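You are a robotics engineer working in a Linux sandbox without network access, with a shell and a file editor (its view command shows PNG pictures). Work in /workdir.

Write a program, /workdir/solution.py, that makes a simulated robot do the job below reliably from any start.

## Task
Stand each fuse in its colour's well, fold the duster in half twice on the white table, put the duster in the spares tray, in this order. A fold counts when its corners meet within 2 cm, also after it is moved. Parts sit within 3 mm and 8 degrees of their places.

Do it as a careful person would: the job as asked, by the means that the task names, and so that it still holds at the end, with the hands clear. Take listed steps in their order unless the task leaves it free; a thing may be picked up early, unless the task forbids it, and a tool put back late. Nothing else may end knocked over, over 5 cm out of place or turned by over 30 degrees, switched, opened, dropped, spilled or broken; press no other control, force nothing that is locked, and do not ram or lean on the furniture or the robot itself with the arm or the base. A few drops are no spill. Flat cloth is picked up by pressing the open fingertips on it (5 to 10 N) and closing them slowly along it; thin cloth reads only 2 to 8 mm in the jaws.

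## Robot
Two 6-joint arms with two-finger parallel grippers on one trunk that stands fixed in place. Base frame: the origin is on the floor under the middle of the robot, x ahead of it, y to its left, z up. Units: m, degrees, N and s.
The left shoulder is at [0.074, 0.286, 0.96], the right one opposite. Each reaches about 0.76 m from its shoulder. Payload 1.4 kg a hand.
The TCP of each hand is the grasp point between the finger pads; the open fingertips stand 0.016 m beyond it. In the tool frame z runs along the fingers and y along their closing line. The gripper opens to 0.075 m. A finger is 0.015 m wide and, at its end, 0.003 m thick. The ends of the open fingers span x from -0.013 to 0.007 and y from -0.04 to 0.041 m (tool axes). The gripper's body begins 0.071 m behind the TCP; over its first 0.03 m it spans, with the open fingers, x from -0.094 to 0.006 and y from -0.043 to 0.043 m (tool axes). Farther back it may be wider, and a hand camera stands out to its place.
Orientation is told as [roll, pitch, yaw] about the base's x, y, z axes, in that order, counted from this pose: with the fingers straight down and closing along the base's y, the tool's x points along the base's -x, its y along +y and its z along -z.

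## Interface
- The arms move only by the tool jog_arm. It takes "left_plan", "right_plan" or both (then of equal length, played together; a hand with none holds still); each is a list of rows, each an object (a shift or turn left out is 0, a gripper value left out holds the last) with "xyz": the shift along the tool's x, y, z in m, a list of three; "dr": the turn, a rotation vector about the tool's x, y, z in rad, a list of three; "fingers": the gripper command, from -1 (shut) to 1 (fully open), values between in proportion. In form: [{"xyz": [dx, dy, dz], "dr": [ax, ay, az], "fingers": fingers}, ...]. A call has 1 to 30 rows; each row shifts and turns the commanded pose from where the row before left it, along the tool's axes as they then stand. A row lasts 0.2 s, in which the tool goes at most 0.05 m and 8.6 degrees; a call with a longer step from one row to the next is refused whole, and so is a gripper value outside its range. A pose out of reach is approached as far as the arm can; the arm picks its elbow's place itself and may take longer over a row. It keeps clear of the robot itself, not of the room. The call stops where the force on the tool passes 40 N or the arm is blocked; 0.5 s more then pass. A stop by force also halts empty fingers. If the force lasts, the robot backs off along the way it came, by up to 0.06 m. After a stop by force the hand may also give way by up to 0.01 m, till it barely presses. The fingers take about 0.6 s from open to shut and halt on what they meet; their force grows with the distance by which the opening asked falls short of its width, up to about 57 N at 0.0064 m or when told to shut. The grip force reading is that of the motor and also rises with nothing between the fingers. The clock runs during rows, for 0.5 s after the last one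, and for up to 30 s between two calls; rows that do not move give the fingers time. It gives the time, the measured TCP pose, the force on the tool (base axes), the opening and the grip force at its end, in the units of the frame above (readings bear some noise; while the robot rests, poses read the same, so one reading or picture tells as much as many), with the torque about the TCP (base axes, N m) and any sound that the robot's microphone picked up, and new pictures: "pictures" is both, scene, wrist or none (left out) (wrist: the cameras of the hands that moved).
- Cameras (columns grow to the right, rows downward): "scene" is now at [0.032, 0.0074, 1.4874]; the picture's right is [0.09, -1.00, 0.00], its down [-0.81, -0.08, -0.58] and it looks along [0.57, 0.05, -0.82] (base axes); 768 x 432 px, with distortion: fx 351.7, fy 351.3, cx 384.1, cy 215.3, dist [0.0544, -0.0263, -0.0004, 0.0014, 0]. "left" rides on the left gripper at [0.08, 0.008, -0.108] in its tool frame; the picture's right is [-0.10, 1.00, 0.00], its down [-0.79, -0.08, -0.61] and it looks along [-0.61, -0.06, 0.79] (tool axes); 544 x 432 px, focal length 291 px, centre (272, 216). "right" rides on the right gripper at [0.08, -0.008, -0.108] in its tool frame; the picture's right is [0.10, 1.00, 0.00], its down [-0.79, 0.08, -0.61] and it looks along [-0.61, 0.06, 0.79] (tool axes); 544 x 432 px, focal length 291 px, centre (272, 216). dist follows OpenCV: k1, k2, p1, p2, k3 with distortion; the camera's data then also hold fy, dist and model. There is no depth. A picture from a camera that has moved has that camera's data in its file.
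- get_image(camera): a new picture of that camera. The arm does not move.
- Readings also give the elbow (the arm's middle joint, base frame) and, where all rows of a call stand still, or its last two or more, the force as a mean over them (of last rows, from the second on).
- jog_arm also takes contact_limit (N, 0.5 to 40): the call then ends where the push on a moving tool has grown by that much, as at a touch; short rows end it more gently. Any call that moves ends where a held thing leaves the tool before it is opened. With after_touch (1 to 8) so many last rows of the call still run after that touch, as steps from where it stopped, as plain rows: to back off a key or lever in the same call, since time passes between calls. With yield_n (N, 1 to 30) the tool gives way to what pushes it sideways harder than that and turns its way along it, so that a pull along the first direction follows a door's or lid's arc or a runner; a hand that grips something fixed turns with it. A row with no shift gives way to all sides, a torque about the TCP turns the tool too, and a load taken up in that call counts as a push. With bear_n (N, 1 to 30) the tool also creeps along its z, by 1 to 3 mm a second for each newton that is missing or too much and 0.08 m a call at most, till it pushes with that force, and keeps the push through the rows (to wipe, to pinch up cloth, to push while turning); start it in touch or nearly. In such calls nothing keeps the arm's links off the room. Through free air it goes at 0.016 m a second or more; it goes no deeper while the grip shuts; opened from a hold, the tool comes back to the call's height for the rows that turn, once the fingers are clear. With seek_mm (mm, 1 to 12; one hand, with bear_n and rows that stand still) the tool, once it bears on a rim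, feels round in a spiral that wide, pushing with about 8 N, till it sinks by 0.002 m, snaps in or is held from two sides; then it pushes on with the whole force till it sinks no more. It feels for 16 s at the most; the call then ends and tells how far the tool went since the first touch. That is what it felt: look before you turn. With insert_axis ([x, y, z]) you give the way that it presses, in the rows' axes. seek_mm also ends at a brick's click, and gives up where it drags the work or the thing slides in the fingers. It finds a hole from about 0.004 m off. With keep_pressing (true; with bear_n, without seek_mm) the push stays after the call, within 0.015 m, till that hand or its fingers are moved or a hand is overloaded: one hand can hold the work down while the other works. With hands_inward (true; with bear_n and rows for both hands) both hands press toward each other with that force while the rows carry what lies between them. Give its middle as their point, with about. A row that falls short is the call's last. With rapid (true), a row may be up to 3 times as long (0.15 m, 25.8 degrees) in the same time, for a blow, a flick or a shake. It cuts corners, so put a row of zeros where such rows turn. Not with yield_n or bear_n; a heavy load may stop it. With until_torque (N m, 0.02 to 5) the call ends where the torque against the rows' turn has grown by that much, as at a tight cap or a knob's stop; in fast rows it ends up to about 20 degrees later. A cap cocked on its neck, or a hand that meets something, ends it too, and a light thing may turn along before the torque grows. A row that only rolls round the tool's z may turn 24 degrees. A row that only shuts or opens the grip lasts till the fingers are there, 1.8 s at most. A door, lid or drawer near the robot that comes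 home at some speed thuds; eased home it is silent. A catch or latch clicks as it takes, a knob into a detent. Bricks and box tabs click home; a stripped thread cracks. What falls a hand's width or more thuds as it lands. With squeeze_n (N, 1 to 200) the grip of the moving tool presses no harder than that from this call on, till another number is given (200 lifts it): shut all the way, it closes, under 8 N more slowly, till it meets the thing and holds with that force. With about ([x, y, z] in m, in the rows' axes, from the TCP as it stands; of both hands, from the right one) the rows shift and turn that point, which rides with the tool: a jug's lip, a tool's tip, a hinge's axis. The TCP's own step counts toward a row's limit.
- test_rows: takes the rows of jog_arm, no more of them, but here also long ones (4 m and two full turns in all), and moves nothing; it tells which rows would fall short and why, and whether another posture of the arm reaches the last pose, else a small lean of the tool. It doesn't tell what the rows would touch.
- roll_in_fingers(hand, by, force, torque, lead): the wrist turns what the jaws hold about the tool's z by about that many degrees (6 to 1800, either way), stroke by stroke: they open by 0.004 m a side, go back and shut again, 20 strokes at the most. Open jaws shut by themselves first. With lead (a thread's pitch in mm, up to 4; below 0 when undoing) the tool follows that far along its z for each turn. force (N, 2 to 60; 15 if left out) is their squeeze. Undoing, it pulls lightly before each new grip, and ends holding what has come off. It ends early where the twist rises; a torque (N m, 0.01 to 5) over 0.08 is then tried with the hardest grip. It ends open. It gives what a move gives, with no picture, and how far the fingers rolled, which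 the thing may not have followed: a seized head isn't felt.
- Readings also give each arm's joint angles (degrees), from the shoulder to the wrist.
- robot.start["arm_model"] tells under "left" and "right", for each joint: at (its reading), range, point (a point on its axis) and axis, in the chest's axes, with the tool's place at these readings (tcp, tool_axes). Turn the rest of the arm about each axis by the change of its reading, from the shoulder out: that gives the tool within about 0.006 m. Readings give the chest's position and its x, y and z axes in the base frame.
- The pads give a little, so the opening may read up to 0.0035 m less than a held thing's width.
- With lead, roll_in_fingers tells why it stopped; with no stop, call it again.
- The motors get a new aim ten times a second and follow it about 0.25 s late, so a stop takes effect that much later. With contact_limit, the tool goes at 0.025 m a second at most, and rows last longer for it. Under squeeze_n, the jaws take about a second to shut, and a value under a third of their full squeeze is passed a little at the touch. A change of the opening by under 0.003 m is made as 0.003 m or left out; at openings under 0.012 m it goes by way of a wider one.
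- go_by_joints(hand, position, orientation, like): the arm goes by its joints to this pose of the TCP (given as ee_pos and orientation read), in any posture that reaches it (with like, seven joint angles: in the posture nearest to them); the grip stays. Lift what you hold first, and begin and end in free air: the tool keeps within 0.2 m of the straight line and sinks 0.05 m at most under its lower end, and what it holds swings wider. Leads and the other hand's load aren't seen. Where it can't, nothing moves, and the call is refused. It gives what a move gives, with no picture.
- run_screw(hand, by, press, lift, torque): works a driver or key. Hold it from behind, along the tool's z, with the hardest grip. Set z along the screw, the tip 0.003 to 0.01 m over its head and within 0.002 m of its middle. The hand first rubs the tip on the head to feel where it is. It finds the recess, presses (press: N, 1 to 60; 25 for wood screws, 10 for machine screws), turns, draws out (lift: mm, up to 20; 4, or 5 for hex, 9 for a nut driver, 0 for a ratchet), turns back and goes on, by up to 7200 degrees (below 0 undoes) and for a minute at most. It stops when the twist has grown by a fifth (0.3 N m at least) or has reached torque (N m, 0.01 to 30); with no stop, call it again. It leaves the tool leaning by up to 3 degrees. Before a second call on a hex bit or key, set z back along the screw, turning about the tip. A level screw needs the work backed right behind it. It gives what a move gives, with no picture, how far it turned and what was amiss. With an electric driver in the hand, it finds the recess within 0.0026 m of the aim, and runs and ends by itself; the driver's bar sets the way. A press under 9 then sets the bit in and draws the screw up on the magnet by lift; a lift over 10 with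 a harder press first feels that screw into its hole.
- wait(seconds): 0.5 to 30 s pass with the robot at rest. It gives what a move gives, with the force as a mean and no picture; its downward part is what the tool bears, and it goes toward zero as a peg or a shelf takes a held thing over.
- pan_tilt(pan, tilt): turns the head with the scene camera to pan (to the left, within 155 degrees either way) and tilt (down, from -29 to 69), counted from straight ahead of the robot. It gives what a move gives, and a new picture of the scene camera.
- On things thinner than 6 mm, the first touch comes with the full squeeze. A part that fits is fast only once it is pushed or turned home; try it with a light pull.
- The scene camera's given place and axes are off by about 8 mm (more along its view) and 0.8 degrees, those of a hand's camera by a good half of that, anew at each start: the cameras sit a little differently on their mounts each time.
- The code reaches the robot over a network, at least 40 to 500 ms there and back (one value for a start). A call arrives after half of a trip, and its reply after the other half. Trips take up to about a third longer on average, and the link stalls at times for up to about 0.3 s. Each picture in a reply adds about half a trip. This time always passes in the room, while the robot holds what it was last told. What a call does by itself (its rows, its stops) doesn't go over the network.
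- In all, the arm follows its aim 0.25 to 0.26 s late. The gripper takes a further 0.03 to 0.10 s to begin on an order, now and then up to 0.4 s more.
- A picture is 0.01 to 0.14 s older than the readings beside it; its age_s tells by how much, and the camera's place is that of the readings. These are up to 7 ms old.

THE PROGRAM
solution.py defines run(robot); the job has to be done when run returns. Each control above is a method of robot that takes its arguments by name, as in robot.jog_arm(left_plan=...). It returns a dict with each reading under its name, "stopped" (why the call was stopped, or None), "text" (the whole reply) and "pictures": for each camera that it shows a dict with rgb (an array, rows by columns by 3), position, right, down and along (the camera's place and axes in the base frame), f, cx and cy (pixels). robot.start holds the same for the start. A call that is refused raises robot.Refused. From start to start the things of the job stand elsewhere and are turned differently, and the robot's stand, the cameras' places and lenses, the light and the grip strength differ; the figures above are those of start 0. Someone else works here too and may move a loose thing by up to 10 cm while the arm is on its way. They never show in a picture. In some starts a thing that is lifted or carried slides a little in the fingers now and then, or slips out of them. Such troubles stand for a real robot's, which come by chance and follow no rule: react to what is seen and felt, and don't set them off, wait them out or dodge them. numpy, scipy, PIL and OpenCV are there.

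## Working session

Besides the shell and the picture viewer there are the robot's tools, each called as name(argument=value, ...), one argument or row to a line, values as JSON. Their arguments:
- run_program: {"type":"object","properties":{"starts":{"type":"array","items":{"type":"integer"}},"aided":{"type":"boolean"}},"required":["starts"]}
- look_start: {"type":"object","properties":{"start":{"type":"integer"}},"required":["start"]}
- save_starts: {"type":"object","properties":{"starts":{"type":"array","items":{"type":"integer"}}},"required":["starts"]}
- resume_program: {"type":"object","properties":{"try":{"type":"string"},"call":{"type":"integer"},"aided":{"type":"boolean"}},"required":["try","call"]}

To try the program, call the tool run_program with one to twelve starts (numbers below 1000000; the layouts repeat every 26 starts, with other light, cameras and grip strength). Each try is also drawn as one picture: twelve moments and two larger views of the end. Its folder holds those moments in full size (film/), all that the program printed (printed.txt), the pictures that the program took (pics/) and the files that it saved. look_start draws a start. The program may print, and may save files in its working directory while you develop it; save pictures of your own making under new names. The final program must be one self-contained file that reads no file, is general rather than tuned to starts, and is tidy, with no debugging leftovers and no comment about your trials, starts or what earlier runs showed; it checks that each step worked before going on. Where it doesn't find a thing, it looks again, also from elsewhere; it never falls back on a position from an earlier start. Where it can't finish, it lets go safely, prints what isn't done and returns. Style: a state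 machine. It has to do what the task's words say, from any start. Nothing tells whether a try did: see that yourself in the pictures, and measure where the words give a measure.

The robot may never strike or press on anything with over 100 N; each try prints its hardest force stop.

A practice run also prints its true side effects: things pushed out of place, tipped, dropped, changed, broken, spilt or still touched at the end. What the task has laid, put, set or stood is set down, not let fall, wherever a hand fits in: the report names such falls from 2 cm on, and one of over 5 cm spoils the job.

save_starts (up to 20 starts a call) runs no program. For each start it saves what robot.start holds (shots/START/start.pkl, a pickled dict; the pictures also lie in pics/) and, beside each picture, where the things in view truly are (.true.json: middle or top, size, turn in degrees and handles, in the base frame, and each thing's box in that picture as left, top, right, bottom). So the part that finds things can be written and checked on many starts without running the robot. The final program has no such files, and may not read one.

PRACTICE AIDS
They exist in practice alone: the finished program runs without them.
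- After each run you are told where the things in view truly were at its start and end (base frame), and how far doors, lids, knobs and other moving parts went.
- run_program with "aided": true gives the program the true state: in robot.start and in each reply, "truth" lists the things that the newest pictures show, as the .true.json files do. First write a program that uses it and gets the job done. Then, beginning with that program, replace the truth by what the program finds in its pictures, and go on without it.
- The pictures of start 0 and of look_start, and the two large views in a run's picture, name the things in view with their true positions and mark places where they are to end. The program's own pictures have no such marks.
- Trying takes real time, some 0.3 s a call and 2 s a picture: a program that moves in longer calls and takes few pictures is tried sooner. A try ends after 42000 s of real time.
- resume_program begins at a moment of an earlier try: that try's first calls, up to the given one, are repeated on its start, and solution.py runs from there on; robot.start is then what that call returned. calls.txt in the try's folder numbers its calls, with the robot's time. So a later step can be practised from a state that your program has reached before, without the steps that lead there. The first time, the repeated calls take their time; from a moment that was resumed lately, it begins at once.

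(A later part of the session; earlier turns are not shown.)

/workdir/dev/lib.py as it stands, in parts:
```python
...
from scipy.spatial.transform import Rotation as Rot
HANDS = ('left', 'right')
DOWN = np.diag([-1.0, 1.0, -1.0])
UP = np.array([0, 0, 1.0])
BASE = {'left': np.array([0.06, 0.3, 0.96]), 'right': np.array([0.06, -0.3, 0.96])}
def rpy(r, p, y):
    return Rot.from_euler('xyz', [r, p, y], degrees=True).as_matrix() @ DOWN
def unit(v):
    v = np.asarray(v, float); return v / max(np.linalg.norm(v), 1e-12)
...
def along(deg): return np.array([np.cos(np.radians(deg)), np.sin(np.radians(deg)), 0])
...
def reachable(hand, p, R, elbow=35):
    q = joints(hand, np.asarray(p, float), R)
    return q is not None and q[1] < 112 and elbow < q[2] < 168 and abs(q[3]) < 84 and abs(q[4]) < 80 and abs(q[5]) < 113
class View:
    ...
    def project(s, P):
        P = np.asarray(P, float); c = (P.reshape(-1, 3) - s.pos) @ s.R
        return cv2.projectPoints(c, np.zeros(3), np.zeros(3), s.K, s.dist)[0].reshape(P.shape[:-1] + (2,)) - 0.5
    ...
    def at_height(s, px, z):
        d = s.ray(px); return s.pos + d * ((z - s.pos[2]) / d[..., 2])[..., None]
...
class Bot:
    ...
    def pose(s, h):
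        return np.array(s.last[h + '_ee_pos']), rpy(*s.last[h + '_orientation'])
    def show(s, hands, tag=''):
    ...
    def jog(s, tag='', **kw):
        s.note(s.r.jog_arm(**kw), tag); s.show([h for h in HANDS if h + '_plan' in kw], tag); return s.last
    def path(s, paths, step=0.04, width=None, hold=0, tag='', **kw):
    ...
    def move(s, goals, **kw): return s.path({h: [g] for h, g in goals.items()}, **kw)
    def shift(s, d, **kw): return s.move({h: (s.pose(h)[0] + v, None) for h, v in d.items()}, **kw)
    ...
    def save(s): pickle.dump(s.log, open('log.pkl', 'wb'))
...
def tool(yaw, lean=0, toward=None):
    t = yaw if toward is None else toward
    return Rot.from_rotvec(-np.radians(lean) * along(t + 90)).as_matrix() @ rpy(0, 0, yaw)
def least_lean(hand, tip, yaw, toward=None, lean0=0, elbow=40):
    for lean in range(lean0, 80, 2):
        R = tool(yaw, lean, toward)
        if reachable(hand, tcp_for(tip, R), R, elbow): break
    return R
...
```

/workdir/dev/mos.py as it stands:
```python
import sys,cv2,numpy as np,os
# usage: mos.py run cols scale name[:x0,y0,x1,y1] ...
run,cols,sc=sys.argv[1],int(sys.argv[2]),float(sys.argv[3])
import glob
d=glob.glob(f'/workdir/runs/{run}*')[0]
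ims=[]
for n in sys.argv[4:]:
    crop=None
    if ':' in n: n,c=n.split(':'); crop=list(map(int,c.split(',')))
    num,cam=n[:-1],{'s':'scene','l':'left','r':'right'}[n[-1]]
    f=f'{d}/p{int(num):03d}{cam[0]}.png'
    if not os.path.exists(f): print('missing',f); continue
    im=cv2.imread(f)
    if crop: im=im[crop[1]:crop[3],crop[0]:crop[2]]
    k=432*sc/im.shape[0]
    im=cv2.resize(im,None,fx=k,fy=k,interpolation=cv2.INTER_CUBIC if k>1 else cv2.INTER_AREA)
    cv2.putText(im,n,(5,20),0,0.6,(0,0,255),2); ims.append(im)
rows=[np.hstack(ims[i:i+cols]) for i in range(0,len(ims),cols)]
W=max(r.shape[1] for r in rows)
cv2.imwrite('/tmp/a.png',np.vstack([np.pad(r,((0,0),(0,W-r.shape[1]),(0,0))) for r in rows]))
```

View /tmp/a.png

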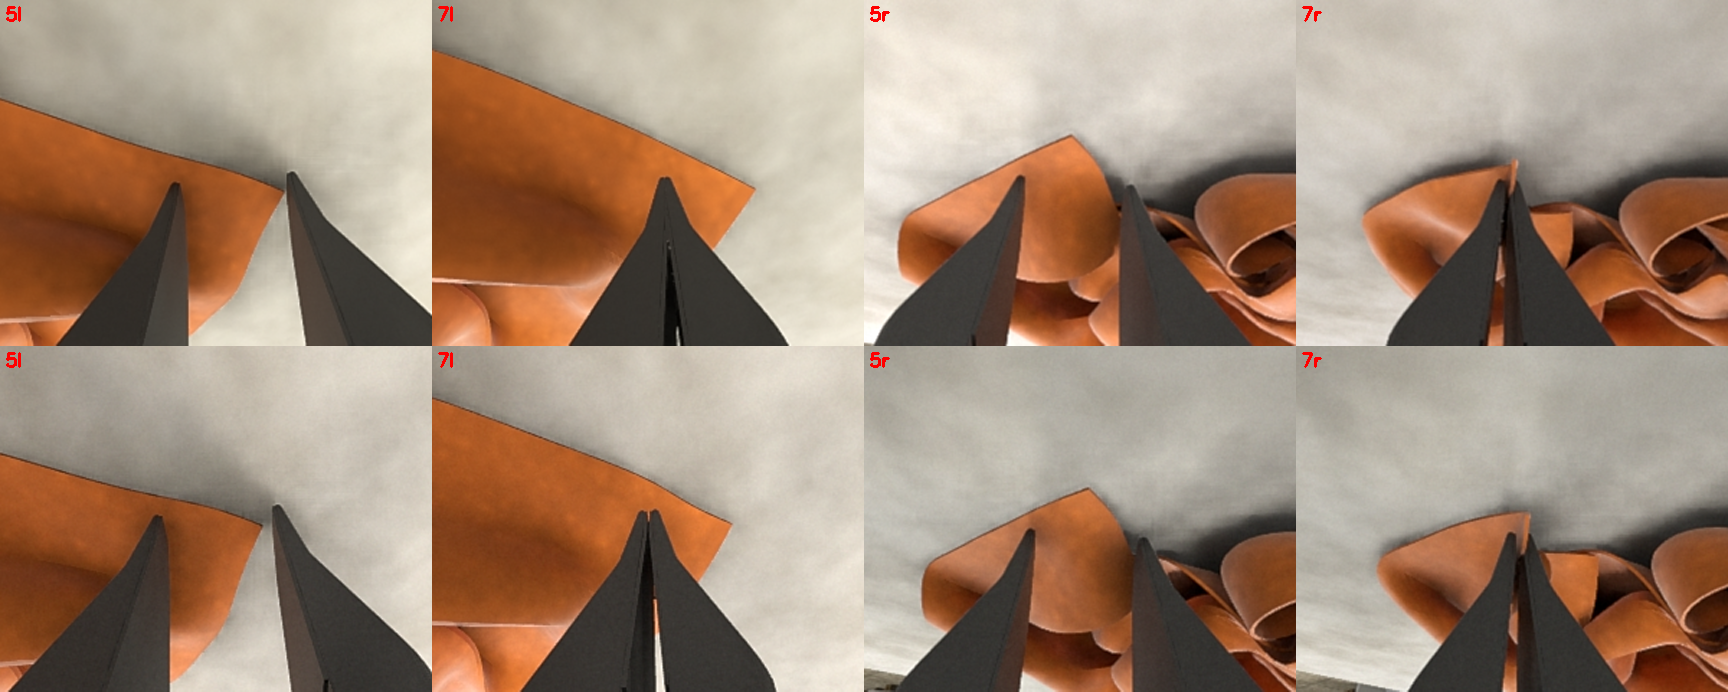

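```bash
cd /workdir; python3 - <<'EOF'
s=open('dev/lib.py').read()
s=s.replace("HANDS = ('left', 'right')","""HANDS = ('left', 'right')
say = print
def print(*a):
    with open('trace.txt', 'a') as f: say(*a, file=f)""",1)
open('dev/lib.py','w').write(s)
EOF
cat > dev/e5.py <<'EOF'
def run(robot):
    b = Bot(robot)
    b.move({'left': ([0.3,0.42,0.95], tool(0)), 'right': ([0.27,-0.48,0.95], tool(0))}, pictures='scene', width=0)
    b.shift({h: [0,0,0] for h in HANDS}, width=0.02, hold=2)
    b.jog('shut', left_plan=[{'fingers':-1}], right_plan=[{'xyz':[0,0,0],'fingers':-1}])
    b.shift({h: [0,0,0] for h in HANDS}, width=0.075, hold=2)
    t = b.T['spares tray']; phi = t['yaw']+90
    c = np.array(t['centre'] if 'centre' in t else np.array(t['top'])-0.031*along(phi)); c[2]=0.77
    w = c - 0.125*along(phi)
    u, v = along(phi), along(phi+90)
    def go(h, du, dv, z, yaw, lean, toward=None):
        p = w + du*u + dv*v; p[2]=z
        R = tool(yaw, lean, toward)
        if p[0] < 0.3: p[0] = 0.3
        if not reachable(h, p, R, 30): R = least_lean(h, p, yaw, toward, lean, 35)
        b.move({h: (p, R)}, pictures='wrist', hold=1, tag='cal')
    for a in [(-0.06,0,0.93,0,0),(-0.04,0,0.87,0,0),(-0.02,0.1,0.87,0,0),(-0.02,-0.1,0.87,0,0),(0,0,0.88,50,0),(0,0,0.88,90,0),(0,0,0.88,-50,0),(0,0,0.88,-90,0),(0.04,0,0.9,0,15),(0.04,0,0.9,0,15,90),(0.04,0,0.9,0,15,-90),(-0.04,0,0.87,0,0)]:
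        go('right', *a)
    b.move({'right': ([0.27,-0.5,0.97], tool(0))})
    for a in [(0,0.3,0.93,-60,0),(0,0.25,0.88,-90,0),(0,0.18,0.88,-90,0),(-0.03,0.15,0.88,-45,0),(0.05,0.2,0.88,-110,0),(-0.04,0.15,0.88,-20,0),(0,0.35,0.88,-90,0)]:
        go('left', *a)
    b.save()
EOF
cat dev/lib.py dev/e5.py > solution.py
```

```text
(no output)
```

run_program(
  starts=[4,10,1,7,13,20],
  aided=true,
)

```text
start 4: the program ran to its end; ended at 55 s after 24 calls; force stops 0; side effects: none; picture: runs/009_start4/film.png
truly, at the start (base frame, m): green spare fuse middle [0.323, -0.283, 0.769], turned -110.0 degrees; red spare fuse middle [0.284, -0.19, 0.769], turned -66.0 degrees; blue spare fuse middle [0.373, -0.461, 0.769], turned -56.0 degrees; yellow spare fuse middle [0.292, -0.111, 0.769], turned -104.0 degrees; white spare fuse middle [0.33, -0.337, 0.769], turned -80.0 degrees; duster middle [0.428, 0.215, 0.762], its own corners [[0.36, 0.296, 0.741], [0.353, 0.166, 0.768], [0.418, 0.112, 0.741], [0.524, 0.343, 0.741]], 29% lying open; white table top [0.504, 0.014, 0.74], turned -78.0 degrees; spares tray top [0.563, -0.28, 0.744], turned -78.0 degrees; spares tray middle [0.532, -0.286, 0.755], turned -78.0 degrees
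truly, at the end (base frame, m): green spare fuse middle [0.323, -0.283, 0.769], turned -110.0 degrees; red spare fuse middle [0.284, -0.19, 0.769], turned -66.0 degrees; blue spare fuse middle [0.373, -0.461, 0.769], turned -56.0 degrees; yellow spare fuse middle [0.292, -0.111, 0.769], turned -104.0 degrees; white spare fuse middle [0.33, -0.337, 0.769], turned -80.0 degrees; duster middle [0.428, 0.215, 0.762], its own corners [[0.36, 0.296, 0.741], [0.353, 0.166, 0.768], [0.418, 0.112, 0.741], [0.524, 0.343, 0.741]], 29% lying open; white table top [0.504, 0.014, 0.74], turned -78.0 degrees; spares tray top [0.563, -0.28, 0.744], turned -78.0 degrees; spares tray middle [0.532, -0.286, 0.755], turned -78.0 degrees

start 10: the program ran to its end; ended at 53 s after 24 calls; force stops 0; side effects: none; picture: runs/009_start10/film.png
truly, at the start (base frame, m): green spare fuse middle [0.333, -0.297, 0.769], turned -60.0 degrees; red spare fuse middle [0.296, -0.118, 0.769], turned -77.0 degrees; blue spare fuse middle [0.362, -0.415, 0.769], turned -109.0 degrees; yellow spare fuse middle [0.31, -0.249, 0.769], turned -71.0 degrees; white spare fuse middle [0.34, -0.364, 0.769], turned -54.0 degrees; duster middle [0.413, 0.233, 0.762], its own corners [[0.342, 0.309, 0.741], [0.342, 0.179, 0.768], [0.41, 0.129, 0.741], [0.502, 0.366, 0.741]], 29% lying open; white table top [0.501, 0.037, 0.74], turned -75.0 degrees; spares tray top [0.577, -0.254, 0.744], turned -75.0 degrees; spares tray middle [0.547, -0.262, 0.755], turned -75.0 degrees
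truly, at the end (base frame, m): green spare fuse middle [0.333, -0.297, 0.769], turned -60.0 degrees; red spare fuse middle [0.296, -0.118, 0.769], turned -77.0 degrees; blue spare fuse middle [0.362, -0.415, 0.769], turned -109.0 degrees; yellow spare fuse middle [0.31, -0.249, 0.769], turned -71.0 degrees; white spare fuse middle [0.34, -0.364, 0.769], turned -54.0 degrees; duster middle [0.413, 0.233, 0.762], its own corners [[0.342, 0.309, 0.741], [0.342, 0.179, 0.768], [0.41, 0.129, 0.741], [0.502, 0.366, 0.741]], 29% lying open; white table top [0.501, 0.037, 0.74], turned -75.0 degrees; spares tray top [0.577, -0.254, 0.744], turned -75.0 degrees; spares tray middle [0.547, -0.262, 0.755], turned -75.0 degrees

start 1: the program ran to its end; ended at 53 s after 24 calls; force stops 0; side effects: none; picture: runs/009_start1/film.png
truly, at the start (base frame, m): green spare fuse middle [0.306, -0.33, 0.769], turned -76.0 degrees; red spare fuse middle [0.301, -0.127, 0.769], turned -52.0 degrees; blue spare fuse middle [0.342, -0.467, 0.769], turned -68.0 degrees; yellow spare fuse middle [0.304, -0.233, 0.769], turned -93.0 degrees; white spare fuse middle [0.323, -0.42, 0.769], turned -92.0 degrees; duster middle [0.469, 0.184, 0.762], its own corners [[0.407, 0.269, 0.741], [0.392, 0.139, 0.768], [0.453, 0.082, 0.741], [0.573, 0.306, 0.741]], 29% lying open; white table top [0.533, -0.021, 0.74], turned -81.0 degrees; spares tray top [0.574, -0.318, 0.744], turned -81.0 degrees; spares tray middle [0.544, -0.323, 0.755], turned -81.0 degrees
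truly, at the end (base frame, m): green spare fuse middle [0.306, -0.33, 0.769], turned -76.0 degrees; red spare fuse middle [0.301, -0.127, 0.769], turned -52.0 degrees; blue spare fuse middle [0.342, -0.467, 0.769], turned -68.0 degrees; yellow spare fuse middle [0.304, -0.233, 0.769], turned -93.0 degrees; white spare fuse middle [0.323, -0.42, 0.769], turned -92.0 degrees; duster middle [0.469, 0.184, 0.762], its own corners [[0.407, 0.269, 0.741], [0.392, 0.139, 0.768], [0.453, 0.082, 0.741], [0.573, 0.306, 0.741]], 29% lying open; white table top [0.533, -0.021, 0.74], turned -81.0 degrees; spares tray top [0.574, -0.318, 0.744], turned -81.0 degrees; spares tray middle [0.544, -0.323, 0.755], turned -81.0 degrees

start 7: the program ran to its end; ended at 56 s after 24 calls; force stops 0; side effects: none; picture: runs/009_start7/film.png
truly, at the start (base frame, m): green spare fuse middle [0.346, -0.268, 0.769], turned -77.0 degrees; red spare fuse middle [0.345, -0.072, 0.769], turned -89.0 degrees; blue spare fuse middle [0.474, -0.442, 0.769], turned -98.0 degrees; yellow spare fuse middle [0.299, -0.18, 0.769], turned -73.0 degrees; white spare fuse middle [0.337, -0.315, 0.769], turned -67.0 degrees; duster middle [0.425, 0.256, 0.762], its own corners [[0.354, 0.333, 0.741], [0.354, 0.203, 0.768], [0.421, 0.153, 0.741], [0.514, 0.389, 0.741]], 29% lying open; white table top [0.513, 0.06, 0.74], turned -75.0 degrees; spares tray top [0.589, -0.23, 0.744], turned -75.0 degrees; spares tray middle [0.559, -0.238, 0.755], turned -75.0 degrees
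truly, at the end (base frame, m): green spare fuse middle [0.346, -0.268, 0.769], turned -77.0 degrees; red spare fuse middle [0.345, -0.072, 0.769], turned -89.0 degrees; blue spare fuse middle [0.474, -0.442, 0.769], turned -98.0 degrees; yellow spare fuse middle [0.299, -0.18, 0.769], turned -73.0 degrees; white spare fuse middle [0.337, -0.315, 0.769], turned -67.0 degrees; duster middle [0.425, 0.256, 0.762], its own corners [[0.354, 0.333, 0.741], [0.354, 0.203, 0.768], [0.421, 0.153, 0.741], [0.514, 0.389, 0.741]], 29% lying open; white table top [0.513, 0.06, 0.74], turned -75.0 degrees; spares tray top [0.589, -0.23, 0.744], turned -75.0 degrees; spares tray middle [0.559, -0.238, 0.755], turned -75.0 degrees

start 13: the program ran to its end; ended at 51 s after 24 calls; force stops 0; side effects: none; picture: runs/009_start13/film.png
truly, at the start (base frame, m): green spare fuse middle [0.347, -0.313, 0.769], turned -78.0 degrees; red spare fuse middle [0.381, -0.116, 0.769], turned -55.0 degrees; blue spare fuse middle [0.384, -0.422, 0.769], turned -68.0 degrees; yellow spare fuse middle [0.3, -0.123, 0.769], turned -52.0 degrees; white spare fuse middle [0.33, -0.269, 0.769], turned -44.0 degrees; duster middle [0.439, 0.206, 0.762], its own corners [[0.367, 0.283, 0.741], [0.368, 0.153, 0.768], [0.435, 0.103, 0.741], [0.528, 0.339, 0.741]], 29% lying open; white table top [0.527, 0.011, 0.74], turned -75.0 degrees; spares tray top [0.603, -0.28, 0.744], turned -75.0 degrees; spares tray middle [0.573, -0.288, 0.755], turned -75.0 degrees
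truly, at the end (base frame, m): green spare fuse middle [0.347, -0.313, 0.769], turned -78.0 degrees; red spare fuse middle [0.381, -0.116, 0.769], turned -55.0 degrees; blue spare fuse middle [0.384, -0.422, 0.769], turned -68.0 degrees; yellow spare fuse middle [0.3, -0.123, 0.769], turned -52.0 degrees; white spare fuse middle [0.33, -0.269, 0.769], turned -44.0 degrees; duster middle [0.439, 0.206, 0.762], its own corners [[0.367, 0.283, 0.741], [0.368, 0.153, 0.768], [0.435, 0.103, 0.741], [0.528, 0.339, 0.741]], 29% lying open; white table top [0.527, 0.011, 0.74], turned -75.0 degrees; spares tray top [0.603, -0.28, 0.744], turned -75.0 degrees; spares tray middle [0.573, -0.288, 0.755], turned -75.0 degrees

start 20: the program ran to its end; ended at 50 s after 24 calls; force stops 0; side effects: none; picture: runs/009_start20/film.png
truly, at the start (base frame, m): green spare fuse middle [0.308, -0.295, 0.769], turned -72.0 degrees; red spare fuse middle [0.418, -0.094, 0.769], turned -107.0 degrees; blue spare fuse middle [0.345, -0.399, 0.769], turned -73.0 degrees; yellow spare fuse middle [0.317, -0.187, 0.769], turned -72.0 degrees; white spare fuse middle [0.325, -0.34, 0.769], turned -91.0 degrees; duster middle [0.437, 0.219, 0.762], its own corners [[0.37, 0.3, 0.741], [0.363, 0.17, 0.768], [0.428, 0.116, 0.741], [0.533, 0.347, 0.741]], 29% lying open; white table top [0.515, 0.019, 0.74], turned -78.0 degrees; spares tray top [0.575, -0.275, 0.744], turned -78.0 degrees; spares tray middle [0.545, -0.281, 0.755], turned -78.0 degrees
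truly, at the end (base frame, m): green spare fuse middle [0.308, -0.295, 0.769], turned -72.0 degrees; red spare fuse middle [0.418, -0.094, 0.769], turned -107.0 degrees; blue spare fuse middle [0.345, -0.399, 0.769], turned -73.0 degrees; yellow spare fuse middle [0.317, -0.187, 0.769], turned -72.0 degrees; white spare fuse middle [0.325, -0.34, 0.769], turned -91.0 degrees; duster middle [0.437, 0.219, 0.762], its own corners [[0.37, 0.3, 0.741], [0.363, 0.17, 0.768], [0.428, 0.116, 0.741], [0.533, 0.347, 0.741]], 29% lying open; white table top [0.515, 0.019, 0.74], turned -78.0 degrees; spares tray top [0.575, -0.275, 0.744], turned -78.0 degrees; spares tray middle [0.545, -0.281, 0.755], turned -78.0 degrees
```

```bash
cd /workdir; for d in runs/009*; do echo $d; head -8 $d/trace.txt | awk '{print $1,$3,$(NF-2),$(NF-1),$NF}' | tr '\n' ';'; echo; grep -c reach $d/trace.txt; done; python3 dev/mos.py 009_start4 3 1 6r 7r 10r 15r 19l 21l
```

```text
runs/009_start1
#1 left w 0.0 44.1;#1 right w 0.0 43.9;#2 left w 0.02 0.0;#2 right w 0.02 0.1;#3 shut w 0.0 45.0;#3 shut w 0.0 45.3;#4 left w 0.0751 0.0;#4 right w 0.0749 0.0;
0
runs/009_start10
#1 left w 0.0 36.9;#1 right w 0.0 40.0;#2 left w 0.02 0.0;#2 right w 0.02 0.1;#3 shut w 0.0 40.7;#3 shut w 0.0 40.7;#4 left w 0.075 0.1;#4 right w 0.0747 0.0;
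0
runs/009_start13
#1 left w 0.0 37.0;#1 right w 0.0 38.7;#2 left w 0.0199 0.0;#2 right w 0.0199 0.2;#3 shut w 0.0 38.5;#3 shut w 0.0 38.7;#4 left w 0.075 0.0;#4 right w 0.075 0.0;
0
runs/009_start20
#1 left w 0.0 42.2;#1 right w 0.0 43.2;#2 left w 0.02 0.0;#2 right w 0.02 0.1;#3 shut w 0.0 45.4;#3 shut w 0.0 45.5;#4 left w 0.075 0.1;#4 right w 0.075 0.0;
0
runs/009_start4
#1 left w 0.0 35.5;#1 right w 0.0 35.0;#2 left w 0.0199 0.1;#2 right w 0.0199 0.1;#3 shut w 0.0 38.6;#3 shut w 0.0 38.6;#4 left w 0.0749 0.1;#4 right w 0.0749 0.1;
0
runs/009_start7
#1 left w 0.0 43.3;#1 right w 0.0 43.4;#2 left w 0.02 0.0;#2 right w 0.02 0.0;#3 shut w 0.0 45.4;#3 shut w 0.0 45.2;#4 left w 0.0749 0.1;#4 right w 0.0751 0.1;
0
```

View /tmp/a.png

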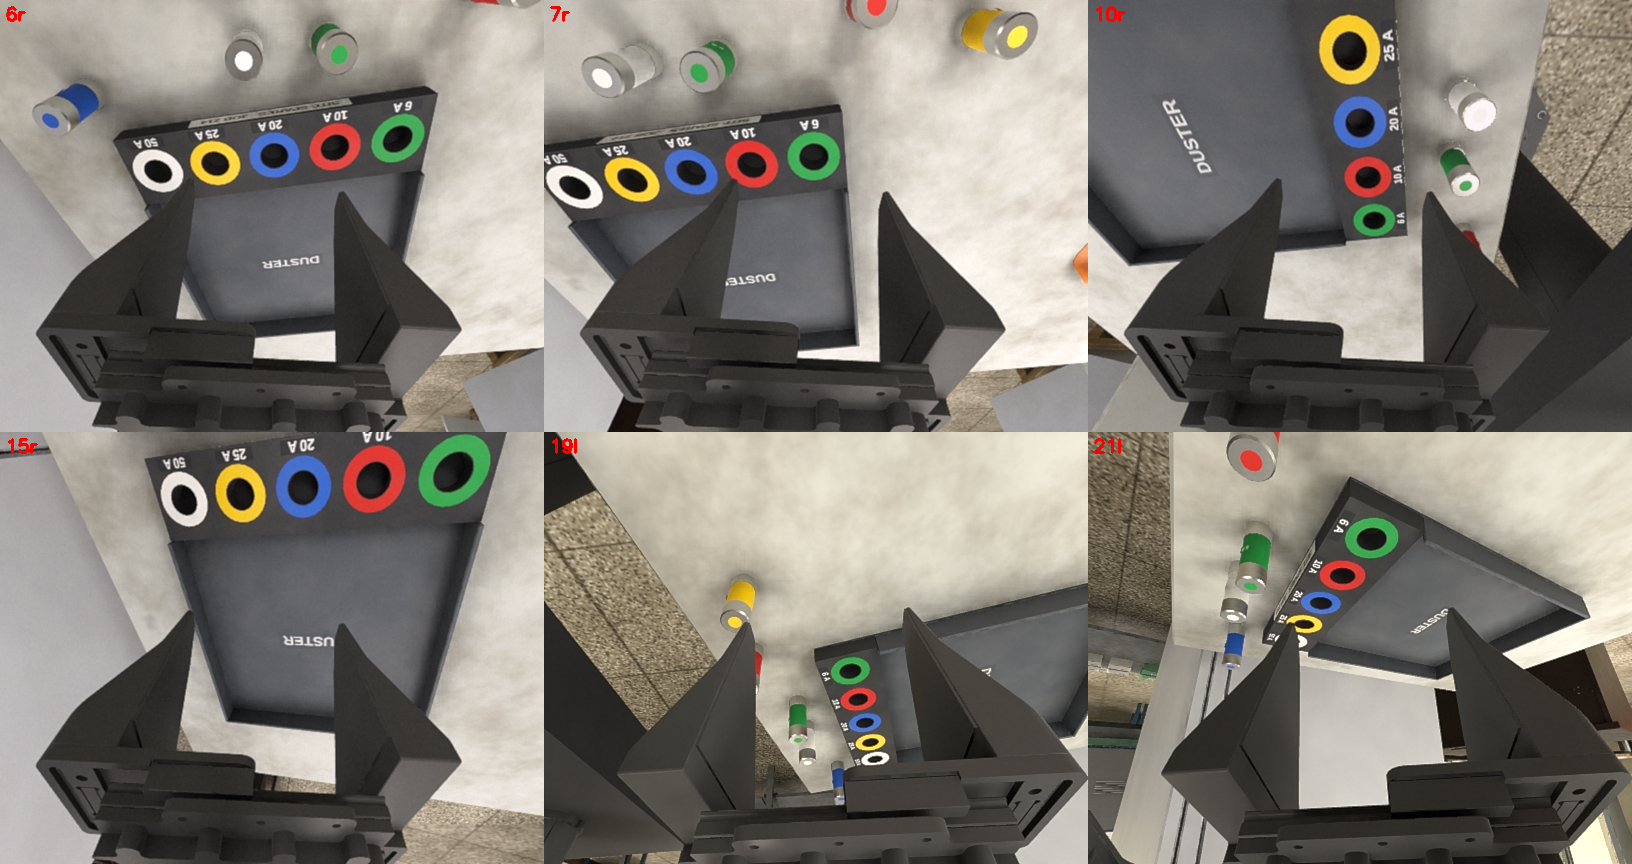

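```bash
cd /workdir; cat > dev/cal1.py <<'EOF'
import sys,glob; sys.path.insert(0,'/workdir/dev')
from lib import *
from lib import say as print
from scipy.optimize import least_squares
from scipy import ndimage as ndi
COL=['green','red','blue','yellow','white']
def colour_of(c):
    r,g,b=c; m=max(c)
    if (m-min(c))/m<0.25: return 'white'
    if b==m: return 'blue'
    if r>1.0*g and g<0.6*r: return 'red'
    return 'green' if g>1.25*r else 'yellow'
def rings(rgb):
    v=rgb.max(2).astype(np.float32); v2=cv2.resize(v,None,fx=3,fy=3,interpolation=cv2.INTER_CUBIC)
    out={}
    for th in (125,150,105):
        cs,h=cv2.findContours((v2>th).astype(np.uint8),cv2.RETR_CCOMP,cv2.CHAIN_APPROX_NONE)
        for c,hh in zip(cs,h[0]):
            if hh[3]<0 or len(c)<40: continue
            o=cs[hh[3]]
            ai,ao=cv2.contourArea(c),cv2.contourArea(o)
            if not 0.15<ai/ao<0.45: continue
            e=cv2.fitEllipse(o); ei=cv2.fitEllipse(c)
            if abs(np.pi*e[1][0]*e[1][1]/4/ao-1)>0.012 or np.hypot(*np.subtract(e[0],ei[0]))>0.1*e[1][0]: continue
            m=np.zeros(v2.shape,np.uint8); cv2.drawContours(m,[o],-1,1,-1); cv2.drawContours(m,[c],-1,0,-1)
            col=colour_of(np.median(rgb[m[1::3,1::3]>0],0))
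            out.setdefault(col,((o[::4,0]-1)/3.,(c[::4,0]-1)/3.))
    return out
def dot(rgb,px,col):
    x,y=np.round(px).astype(int)
    f=rgb.astype(float); sat=(f.max(2)-f.min(2))/(f.max(2)+1)
    lab,n=ndi.label(sat>0.35); best=None
    for i,sl in enumerate(ndi.find_objects(lab)):
        m=lab[sl]==i+1
        if m.sum()<30 or m.sum()>1200 or sl[0].start==0 or sl[1].start==0 or sl[1].stop==544: continue
        ys,xs=np.nonzero(m); c=np.array([xs.mean()+sl[1].start,ys.mean()+sl[0].start])
        fill=m.sum()/(4*np.pi*np.sqrt(np.linalg.det(np.cov(xs,ys))))
        if fill<0.985 or colour_of(np.median(f[sl][m],0))!=col: continue
        if np.linalg.norm(c-px)<45 and (best is None or m.sum()<best[1]): best=(c,m.sum())
    return best and best[0]
def load(d):
    L=pickle.load(open(d+'/log.pkl','rb')); T={}
    for _,r in L:
        for t in r.get('truth') or []:
            if t['name']!='spares tray' or 'centre' in t: T[t['name']]=t
    obs=[]
    for i,(tag,r) in enumerate(L):
        if tag!='cal': continue
        for h,p in r['pictures'].items():
            rgb=cv2.imread(f'{d}/p{i:03d}{h[0]}.png')[:,:,::-1]; v=View(dict(p,rgb=rgb))
            R=rings(rgb); D={}
            for c in COL[:4]:
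                P=np.array(T[c+' spare fuse']['centre']); P[2]=0.798
                if (P-v.pos)@v.R[:,2]>0.05:
                    q=dot(rgb,v.project(P),c)
                    if q is not None: D[c]=(P,q)
            obs.append(dict(i=i,h=h,v=v,R=R,D=D,r=r))
    return T,obs
if __name__=='__main__':
    A={d:load(d) for d in sorted(glob.glob('runs/009*'))}
    pickle.dump(A,open('/tmp/cal.pkl','wb'))
    for d,(T,obs) in list(A.items())[:6]:
        obs=[o for o in obs if len(o['R'])>=3 and len(o['D'])>=1]
        t=T['spares tray']; 
        def cam(o,x):
            v=View.__new__(View); v.__dict__.update(o['v'].__dict__); tcp=np.array(o['r'][o['h']+'_ee_pos'])
            Q=Rot.from_rotvec(x[:3]).as_matrix(); v.R=Q@v.R; v.pos=tcp+Q@(v.pos-tcp)+x[3:]; return v
        def res(x):
            g=x[:7]; out=[]; phi=g[6]
            for k,o in enumerate(obs):
                v=cam(o,x[7+6*k:13+6*k])
                for c,(eo,ei) in o['R'].items():
                    C=np.array(t['centre'])+g[0]*along(phi)+(g[1]+g[2]*(2-COL.index(c)))*along(phi+90)
                    out.append((np.linalg.norm((v.at_height(eo[::3],g[3])-C)[:,:2],axis=1)-g[4])*500)
                    out.append((np.linalg.norm((v.at_height(ei[::3],g[3])-C)[:,:2],axis=1)-g[5])*500)
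                for c,(P,q) in o['D'].items(): out.append(v.project(P)-q)
            return np.concatenate(out)
        x=least_squares(res,np.r_[-0.12,0,0.048,0.77,0.02,0.012,t['yaw']+90,np.zeros(6*len(obs))],loss='soft_l1',f_scale=0.5,x_scale='jac',max_nfev=25).x
        print(d,x[:7].round(4),t['yaw']+90,np.abs(res(x)).mean().round(2))
        if d in list(A)[:3]:
          for k,o in enumerate(obs):
            e=x[7+6*k:13+6*k]; R=rpy(*o['r'][o['h']+'_orientation'])
            print('  ',o['i'],o['h'],len(o['R']),len(o['D']),'rot',np.degrees(e[:3]).round(1),'tool',np.degrees(R.T@e[:3]).round(1),'mm',(e[3:]*1000).round(0),np.round(o['r'][o['h']+'_orientation']))
EOF
time python3 dev/cal1.py
```

```text
runs/009_start1 [-1.2820e-01  4.0000e-04  5.0900e-02  7.6260e-01  2.1200e-02  1.1800e-02
  8.4581e+00] 9.0 0.13
   5 right 5 3 rot [ 1.6 -1.4  0.8] tool [-1.6 -1.4 -0.8] mm [ 1.  1. -3.] [ 0. -0.  1.]
   6 right 5 1 rot [ 1.5 -1.   0.7] tool [-1.5 -1.  -0.6] mm [ 2.  1. -3.] [-0. -1. -0.]
   9 right 3 3 rot [ 1.5 -1.7  0.4] tool [ 0.4 -2.2 -0.5] mm [-2.  2. -4.] [ 2.  1. 50.]
   11 right 3 1 rot [ 1.7 -0.9  1. ] tool [-1.8  0.6 -1. ] mm [ 1.  1. -2.] [  0.   0. -49.]
   12 right 4 1 rot [ 1.6 -1.2  0.8] tool [-1.2  1.6 -0.8] mm [ 0.  0. -2.] [ -0.   0. -90.]
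   16 right 5 2 rot [ 1.6 -1.2  1. ] tool [-1.6 -1.2 -0.9] mm [ 1.  1. -3.] [-1.  0. -1.]
   19 left 4 1 rot [-0.9 -1.8  0.4] tool [-1.9 -0.9  0.1] mm [-3.  0.  5.] [  0. -15. -90.]
   20 left 4 2 rot [-1.1 -1.5  0.2] tool [-1.4 -1.1  0.6] mm [-3.  2.  3.] [  1. -33. -91.]
   21 left 5 1 rot [-1.6 -1.1  0.2] tool [ 0.2 -1.9 -0.3] mm [-9. -0.  3.] [ -1. -32. -45.]
   22 left 4 2 rot [-0.6 -1.8 -0.1] tool [-1.1  0.1  1.6] mm [-3.  2.  2.] [  -0.  -51. -109.]
   23 left 5 2 rot [-1.8 -1.3  0.1] tool [ 0.9 -1.8 -0.8] mm [-12.  -4.   2.] [ -1. -35. -20.]
runs/009_start10 [-1.27100e-01 -1.00000e-04  5.11000e-02  7.62200e-01  2.12000e-02
  1.20000e-02  1.52025e+01] 15.0 0.13
   5 right 5 3 rot [-1.9 -1.   0. ] tool [ 1.9 -1.  -0.1] mm [-4. -2. -2.] [0. 0. 0.]
   6 right 5 2 rot [-1.8 -1.1 -0. ] tool [ 1.8 -1.1 -0. ] mm [-5. -2. -1.] [ 0. -1. -0.]
   7 right 5 3 rot [-1.7 -1.7  0.1] tool [ 1.7 -1.7 -0. ] mm [-3. -2. -2.] [0. 0. 0.]
   9 right 4 3 rot [-1.9 -1.2 -0. ] tool [2.1 0.6 0.1] mm [-2. -5. -0.] [ 1.  1. 50.]
   10 right 4 1 rot [-1.9 -1.3 -0.1] tool [1.3 1.9 0.1] mm [ 1. -5.  0.] [ 0. -0. 90.]
   11 right 3 2 rot [-2.  -0.8  0.3] tool [ 0.8 -2.  -0.3] mm [-4.  4. -3.] [  0.   0. -49.]
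   12 right 4 2 rot [-1.8 -1.1  0.3] tool [-1.1 -1.8 -0.3] mm [-3.  5. -3.] [  0.   0. -90.]
   16 right 4 3 rot [-2.  -1.   0.3] tool [ 2.  -1.  -0.2] mm [-5. -1. -2.] [-1.  2. -0.]
   18 left 5 1 rot [-2.6 -0.6  2.1] tool [ 0.7 -2.5 -2.1] mm [  0. -11.  -5.] [  0.  -2. -60.]
   20 left 4 1 rot [-1.7 -0.5  1.3] tool [-0.9 -1.7 -1. ] mm [ -5. -11.  -2.] [ -1. -20. -91.]
   21 left 5 2 rot [-2.7  0.3  1.2] tool [ 1.4 -1.8 -2. ] mm [ 1. -9. -1.] [ -1. -24. -45.]
   22 left 3 2 rot [-1.5 -0.4  1.2] tool [-1.4 -1.3 -0.6] mm [-5. -9.  2.] [   2.  -30. -110.]
   23 left 5 2 rot [-3.1  0.   1.3] tool [ 2.1 -1.1 -2.5] mm [ 3. -7. -1.] [ -1. -26. -20.]
runs/009_start13 [-1.27200e-01  3.00000e-04  5.08000e-02  7.62800e-01  2.12000e-02
  1.19000e-02  1.51929e+01] 15.0 0.44
   5 right 4 2 rot [-0.  -1.8 -3.4] tool [ 0.1 -1.8  3.4] mm [-3. -8.  1.] [ 0. -1.  0.]
   6 right 5 2 rot [-0.3 -1.7 -3.5] tool [ 0.3 -1.7  3.5] mm [-3. -7.  1.] [ 0. -1. -0.]
   7 right 5 2 rot [ 0.1 -2.  -3.5] tool [-0.1 -2.   3.5] mm [-2. -6.  2.] [0. 0. 0.]
   9 right 4 2 rot [-0.4 -1.8 -3.7] tool [ 1.5 -1.   3.7] mm [ 0. -6.  2.] [ 2.  2. 50.]
   11 right 4 1 rot [-0.  -1.6 -3. ] tool [-1.2 -1.1  3. ] mm [-5. -4.  2.] [ -0.   0. -48.]
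   12 right 4 1 rot [-0.9 -1.5 -3.3] tool [-1.5 -0.9  3.3] mm [-4.  0.  2.] [  0.   0. -90.]
   16 right 4 2 rot [-0.7 -1.4 -3.4] tool [ 0.6 -1.4  3.4] mm [-2. -6.  2.] [-1.  1. -0.]
   18 left 5 1 rot [1.8 1.4 0.5] tool [ 0.2  2.2 -0.6] mm [-1.  5. -7.] [  0.  -9. -60.]
   19 left 5 2 rot [2.  1.1 0.5] tool [ 0.9  2.  -0.8] mm [ 1.  9. -9.] [ -1. -12. -90.]
   20 left 4 2 rot [2.1 1.  0.4] tool [ 0.7  2.1 -0.8] mm [  0.   6. -13.] [  1. -33. -92.]
   21 left 4 1 rot [2.1 1.5 0.3] tool [-0.5  2.6 -0. ] mm [  3.   5. -13.] [ -1. -33. -45.]
   22 left 5 2 rot [1.7 1.  0.1] tool [ 0.9  1.3 -1.2] mm [-1.  3. -9.] [  -0.  -49. -109.]
   23 left 5 3 rot [1.8 1.7 0.3] tool [-1.1  2.2  0.3] mm [  5.   5. -14.] [ -1. -34. -20.]
runs/009_start20 [-1.27700e-01 -1.00000e-04  5.10000e-02  7.62400e-01  2.10000e-02
  1.20000e-02  1.22298e+01] 12.0 0.15
runs/009_start4 [-1.26600e-01 -6.00000e-04  5.10000e-02  7.62500e-01  2.13000e-02
  1.18000e-02  1.19407e+01] 12.0 0.12
runs/009_start7 [-1.27100e-01 -1.00000e-04  5.12000e-02  7.62300e-01  2.10000e-02
  1.22000e-02  1.53883e+01] 15.0 0.14
real	0m53.601s
user	1m6.473s
sys	0m0.632s
```

```bash
cd /workdir; cat > dev/cal2.py <<'EOF'
import sys,glob; sys.path.insert(0,'/workdir/dev')
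from cal1 import *
A=pickle.load(open('/tmp/cal.pkl','rb'))
AM=pickle.load(open('shots/0/start.pkl','rb'))['arm_model']
def axes(h,q):
    m=AM[h]; Q=np.eye(3); t=np.array([0,0,0.96]); out=[]
    for j in (0,1,3,4,5,6):
        a=unit(m['axis'][j]); p=np.array(m['point'][j]); out.append((Q@a,Q@p+t))
        Rj=Rot.from_rotvec(a*np.radians(q[j]-m['at'][j])).as_matrix()
        t=Q@(p-Rj@p)+t; Q=Q@Rj
    return out
def cam(o,x,full):
    v=View.__new__(View); v.__dict__.update(o['v'].__dict__)
    Rt=rpy(*o['r'][o['h']+'_orientation'])
    pos=v.pos+Rt@x[6:9]; R=Rot.from_rotvec(Rt@x[9:12]).as_matrix()@v.R
    for (a,p),d in list(zip(o['ax'],x[:6]))[::-1]:
        Q=Rot.from_rotvec(a*d).as_matrix(); pos=p+Q@(pos-p); R=Q@R
    if full:
        Q=Rot.from_rotvec([x[12],x[13],0]).as_matrix(); b=BASE[o['h']]; pos=b+Q@(pos-b)+x[14:17]; R=Q@R
    v.pos,v.R=pos,R; return v
for d,(T,allobs) in A.items():
  t=T['spares tray']
  for h in HANDS[::-1]:
    obs=[o for o in allobs if o['h']==h and len(o['R'])>=2]
    for o in obs: o['ax']=axes(h,o['r'][h+'_joint angles'])
    for full in (0,1):
        def res(x):
            out=[]; phi=x[17]
            for o in obs:
                v=cam(o,x,full)
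                for c,(eo,ei) in o['R'].items():
                    C=np.array(t['centre'])-0.1272*along(phi)+(0.051*(2-COL.index(c)))*along(phi+90)
                    out.append((np.linalg.norm((v.at_height(eo[::6],0.7622)-C)[:,:2],axis=1)-0.0211)*1000)
                for c,(P,q) in o['D'].items(): out.append((v.at_height(q,0.798)-P)[:2]*1000)
            out.append(x[:17]/np.r_[[0.05]*6,[0.003]*3,[0.006]*3,0.05,0.05,[0.02]*3]); out.append([(phi-t['yaw']-90)/0.3])
            return np.concatenate(out)
        x=least_squares(res,np.r_[np.zeros(17),t['yaw']+90],loss='soft_l1',f_scale=1,x_scale='jac',max_nfev=15).x
        print(d[-3:],h[0],full,len(obs),'res %.2f'%np.abs(res(x)[:-18]).mean(),'dq',np.degrees(x[:6]).round(1),'mt',(x[6:9]*1e3).round(0),'base',np.degrees(x[12:14]).round(1),(x[14:17]*1e3).round(0))
EOF
time python3 dev/cal2.py
```

```text
rt1 r 0 10 res 0.47 dq [-0.9  0.2  0.1 -0.8 -2.2 -1.3] mt [-0.  4.  0.] base [0. 0.] [0. 0. 0.]
rt1 r 1 10 res 0.40 dq [-0.7  2.1 -0.2 -0.9 -2.1 -1.2] mt [-1.  3. -1.] base [-0.1 -1.8] [-3. -2. -2.]
rt1 l 0 6 res 0.81 dq [ 0.2  0.6 -0.7 -1.  -0.1  0.6] mt [ 7.  2. -7.] base [0. 0.] [0. 0. 0.]
rt1 l 1 6 res 0.60 dq [-0.3 -0.   4.6 -6.4 -0.2  0.4] mt [ 8.  1. -5.] base [ 0.9 -1. ] [-10.  -3.  23.]
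t10 r 0 12 res 0.64 dq [ 0.7 -0.6  1.  -1.3  1.8  0.4] mt [ 5. -0.  0.] base [0. 0.] [0. 0. 0.]
t10 r 1 12 res 0.49 dq [ 0.3  1.9  0.9 -1.7  1.9  0.2] mt [ 4. -1. -1.] base [ 0.2 -1.9] [-2.  3.  1.]
t10 l 0 6 res 0.76 dq [-0.2 -0.4  2.2 -3.1 -1.4  2. ] mt [-4.  1.  1.] base [0. 0.] [0. 0. 0.]
t10 l 1 6 res 0.63 dq [-0.3 -0.5  4.9 -6.2 -2.   1.9] mt [-8. -0. -2.] base [ 0.7 -1.3] [-4.  3.  8.]
t13 r 0 11 res 1.09 dq [-0.2  0.2  0.4 -1.1  0.5  3.4] mt [ 4. -5. -4.] base [0. 0.] [0. 0. 0.]
t13 r 1 11 res 1.07 dq [-0.   2.   0.4 -2.1  0.5  3.4] mt [ 2. -5. -4.] base [-0.1 -1.1] [-4. -1.  6.]
t13 l 0 6 res 0.80 dq [-1.   3.5 -6.   4.9 -0.7  0.2] mt [ 3. -2.  7.] base [-0.  0.] [0. 0. 0.]
t13 l 1 6 res 0.50 dq [-0.2  1.9 -0.9  1.5 -0.9  0.6] mt [ 4. -3.  6.] base [ 0.3 -1.1] [8. 2. 6.]
t20 r 0 11 res 0.91 dq [ 0.1 -1.   0.6  0.   0.2  2.8] mt [-5.  0. -7.] base [0. 0.] [0. 0. 0.]
t20 r 1 11 res 0.48 dq [-0.1  1.7  0.4  0.7 -0.   2.6] mt [ -4.   1. -10.] base [ 0.1 -2.1] [ 4. -0. -5.]
t20 l 0 6 res 0.82 dq [-0.   2.7 -5.7  3.5 -0.5  1.1] mt [13. -1. -4.] base [0. 0.] [0. 0. 0.]
t20 l 1 6 res 0.66 dq [-0.   3.7  1.8 -3.  -0.7  1.2] mt [10. -2. -9.] base [-1.8 -2.8] [-3. -0.  9.]
rt4 r 0 12 res 0.54 dq [-0.7 -0.1  0.4 -0.5 -1.6  0.7] mt [ 4.  3. -5.] base [0. 0.] [0. 0. 0.]
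rt4 r 1 12 res 0.42 dq [-0.6  1.2  0.3 -0.4 -1.7  0.5] mt [ 4.  3. -6.] base [-0.3 -0.8] [ 1. -1. -0.]
rt4 l 0 6 res 0.83 dq [ 0.5  0.8 -0.3 -0.9  0.9  2.7] mt [ 2. -4.  2.] base [0. 0.] [0. 0. 0.]
rt4 l 1 6 res 0.64 dq [ 0.9 -1.6  5.6 -5.1  0.1  3. ] mt [-0. -7. -1.] base [ 1.2 -1.5] [5. 0. 4.]
rt7 r 0 12 res 1.07 dq [-0.5 -1.1  1.   0.2 -0.5  1.4] mt [-4. -1.  7.] base [0. 0.] [0. 0. 0.]
rt7 r 1 12 res 0.47 dq [-0.4  1.5  0.7  1.7 -0.7  1.1] mt [-1. -0.  3.] base [ 0.  -1.8] [10. -1. -5.]
rt7 l 0 6 res 0.51 dq [ 0.6  3.  -6.1  3.9  1.9  2.3] mt [8. 2. 2.] base [-0.  0.] [0. 0. 0.]
rt7 l 1 6 res 0.49 dq [ 0.8  3.9 -2.1  0.6  1.6  2.6] mt [ 5.  0. -4.] base [-1.3 -2. ] [ 1.  2. -1.]
real	0m9.711s
user	0m15.410s
sys	0m0.096s
```

```bash
cd /workdir
cat > dev/cal3.py <<'EOF'
import sys,glob; sys.path.insert(0,'/workdir/dev')
from cal1 import *
def tips(rgb,guess):
    out=[]
    g=rgb.astype(np.float32).max(2)
    for x,y in guess:
        x0,y0=int(x)-30,int(y)-30
        w=cv2.resize(g[y0:y0+75,x0:x0+60],None,fx=4,fy=4,interpolation=cv2.INTER_CUBIC)
        lo,hi=np.percentile(w,3),np.percentile(w,70)
        lab,n=ndi.label(w<(lo+hi)/2); k=np.bincount(lab[-1][lab[-1]>0]).argmax()
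        ys,xs=np.nonzero(lab==k); top=ys.min(); sel=ys<top+8
        out.append([(xs[sel].mean()-1.5)/4+x0,(top-2)/4+y0])
    return np.array(out)
if __name__=='__main__':
  E=[];crops=[]
  for s in range(26):
    d=pickle.load(open(f'shots/{s}/start.pkl','rb')); h='left'
    v=View(d['pictures'][h]); p=np.array(d[h+'_ee_pos']); R=rpy(*d[h+'_orientation'])
    P=p+np.array([[0.007,-0.039,0.016],[0.007,0.039,0.016]])@R.T
    g=v.project(P); t=tips(v.rgb,g)
    x=least_squares(lambda x:(v.project(P-R@x)-t).ravel(),np.zeros(3),x_scale=0.001)
    E.append(np.r_[x.x*1000,x.fun[1]]); 
    if s<4:
        for q in t.round().astype(int): crops.append(cv2.resize(v.rgb[q[1]-15:q[1]+35,q[0]-25:q[0]+25,::-1],None,fx=4,fy=4,interpolation=cv2.INTER_CUBIC))
  E=np.array(E); print(E.round(1)[:12].tolist()); print(np.median(E,0),E.std(0),g)
  cv2.imwrite('/tmp/a.png',np.hstack(crops))
EOF
python3 dev/cal3.py
```

```text
[[-3.1, 2.5, 5.0, 0.0], [5.1, -0.2, -4.7, -0.4], [-21.4, -2.7, 22.0, -9.7], [-4.5, -0.7, 7.5, -0.2], [-1.9, -6.7, 7.9, -1.3], [-12.8, -7.3, 17.2, -12.9], [6.3, 2.3, -2.5, -0.9], [4.1, -2.0, 0.4, 0.6], [-17.1, 3.8, 18.9, 9.4], [-16.0, -6.4, 17.5, -12.4], [-5.1, -0.6, 5.1, -0.0], [-5.8, -3.1, 8.5, -0.2]]
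[-3.79734711 -1.35076533  7.68636474 -0.68116005] [8.53746406 3.90164017 8.49196239 6.12526264] [[193.4606087  183.15108056]
 [351.40866639 169.60305192]]
```

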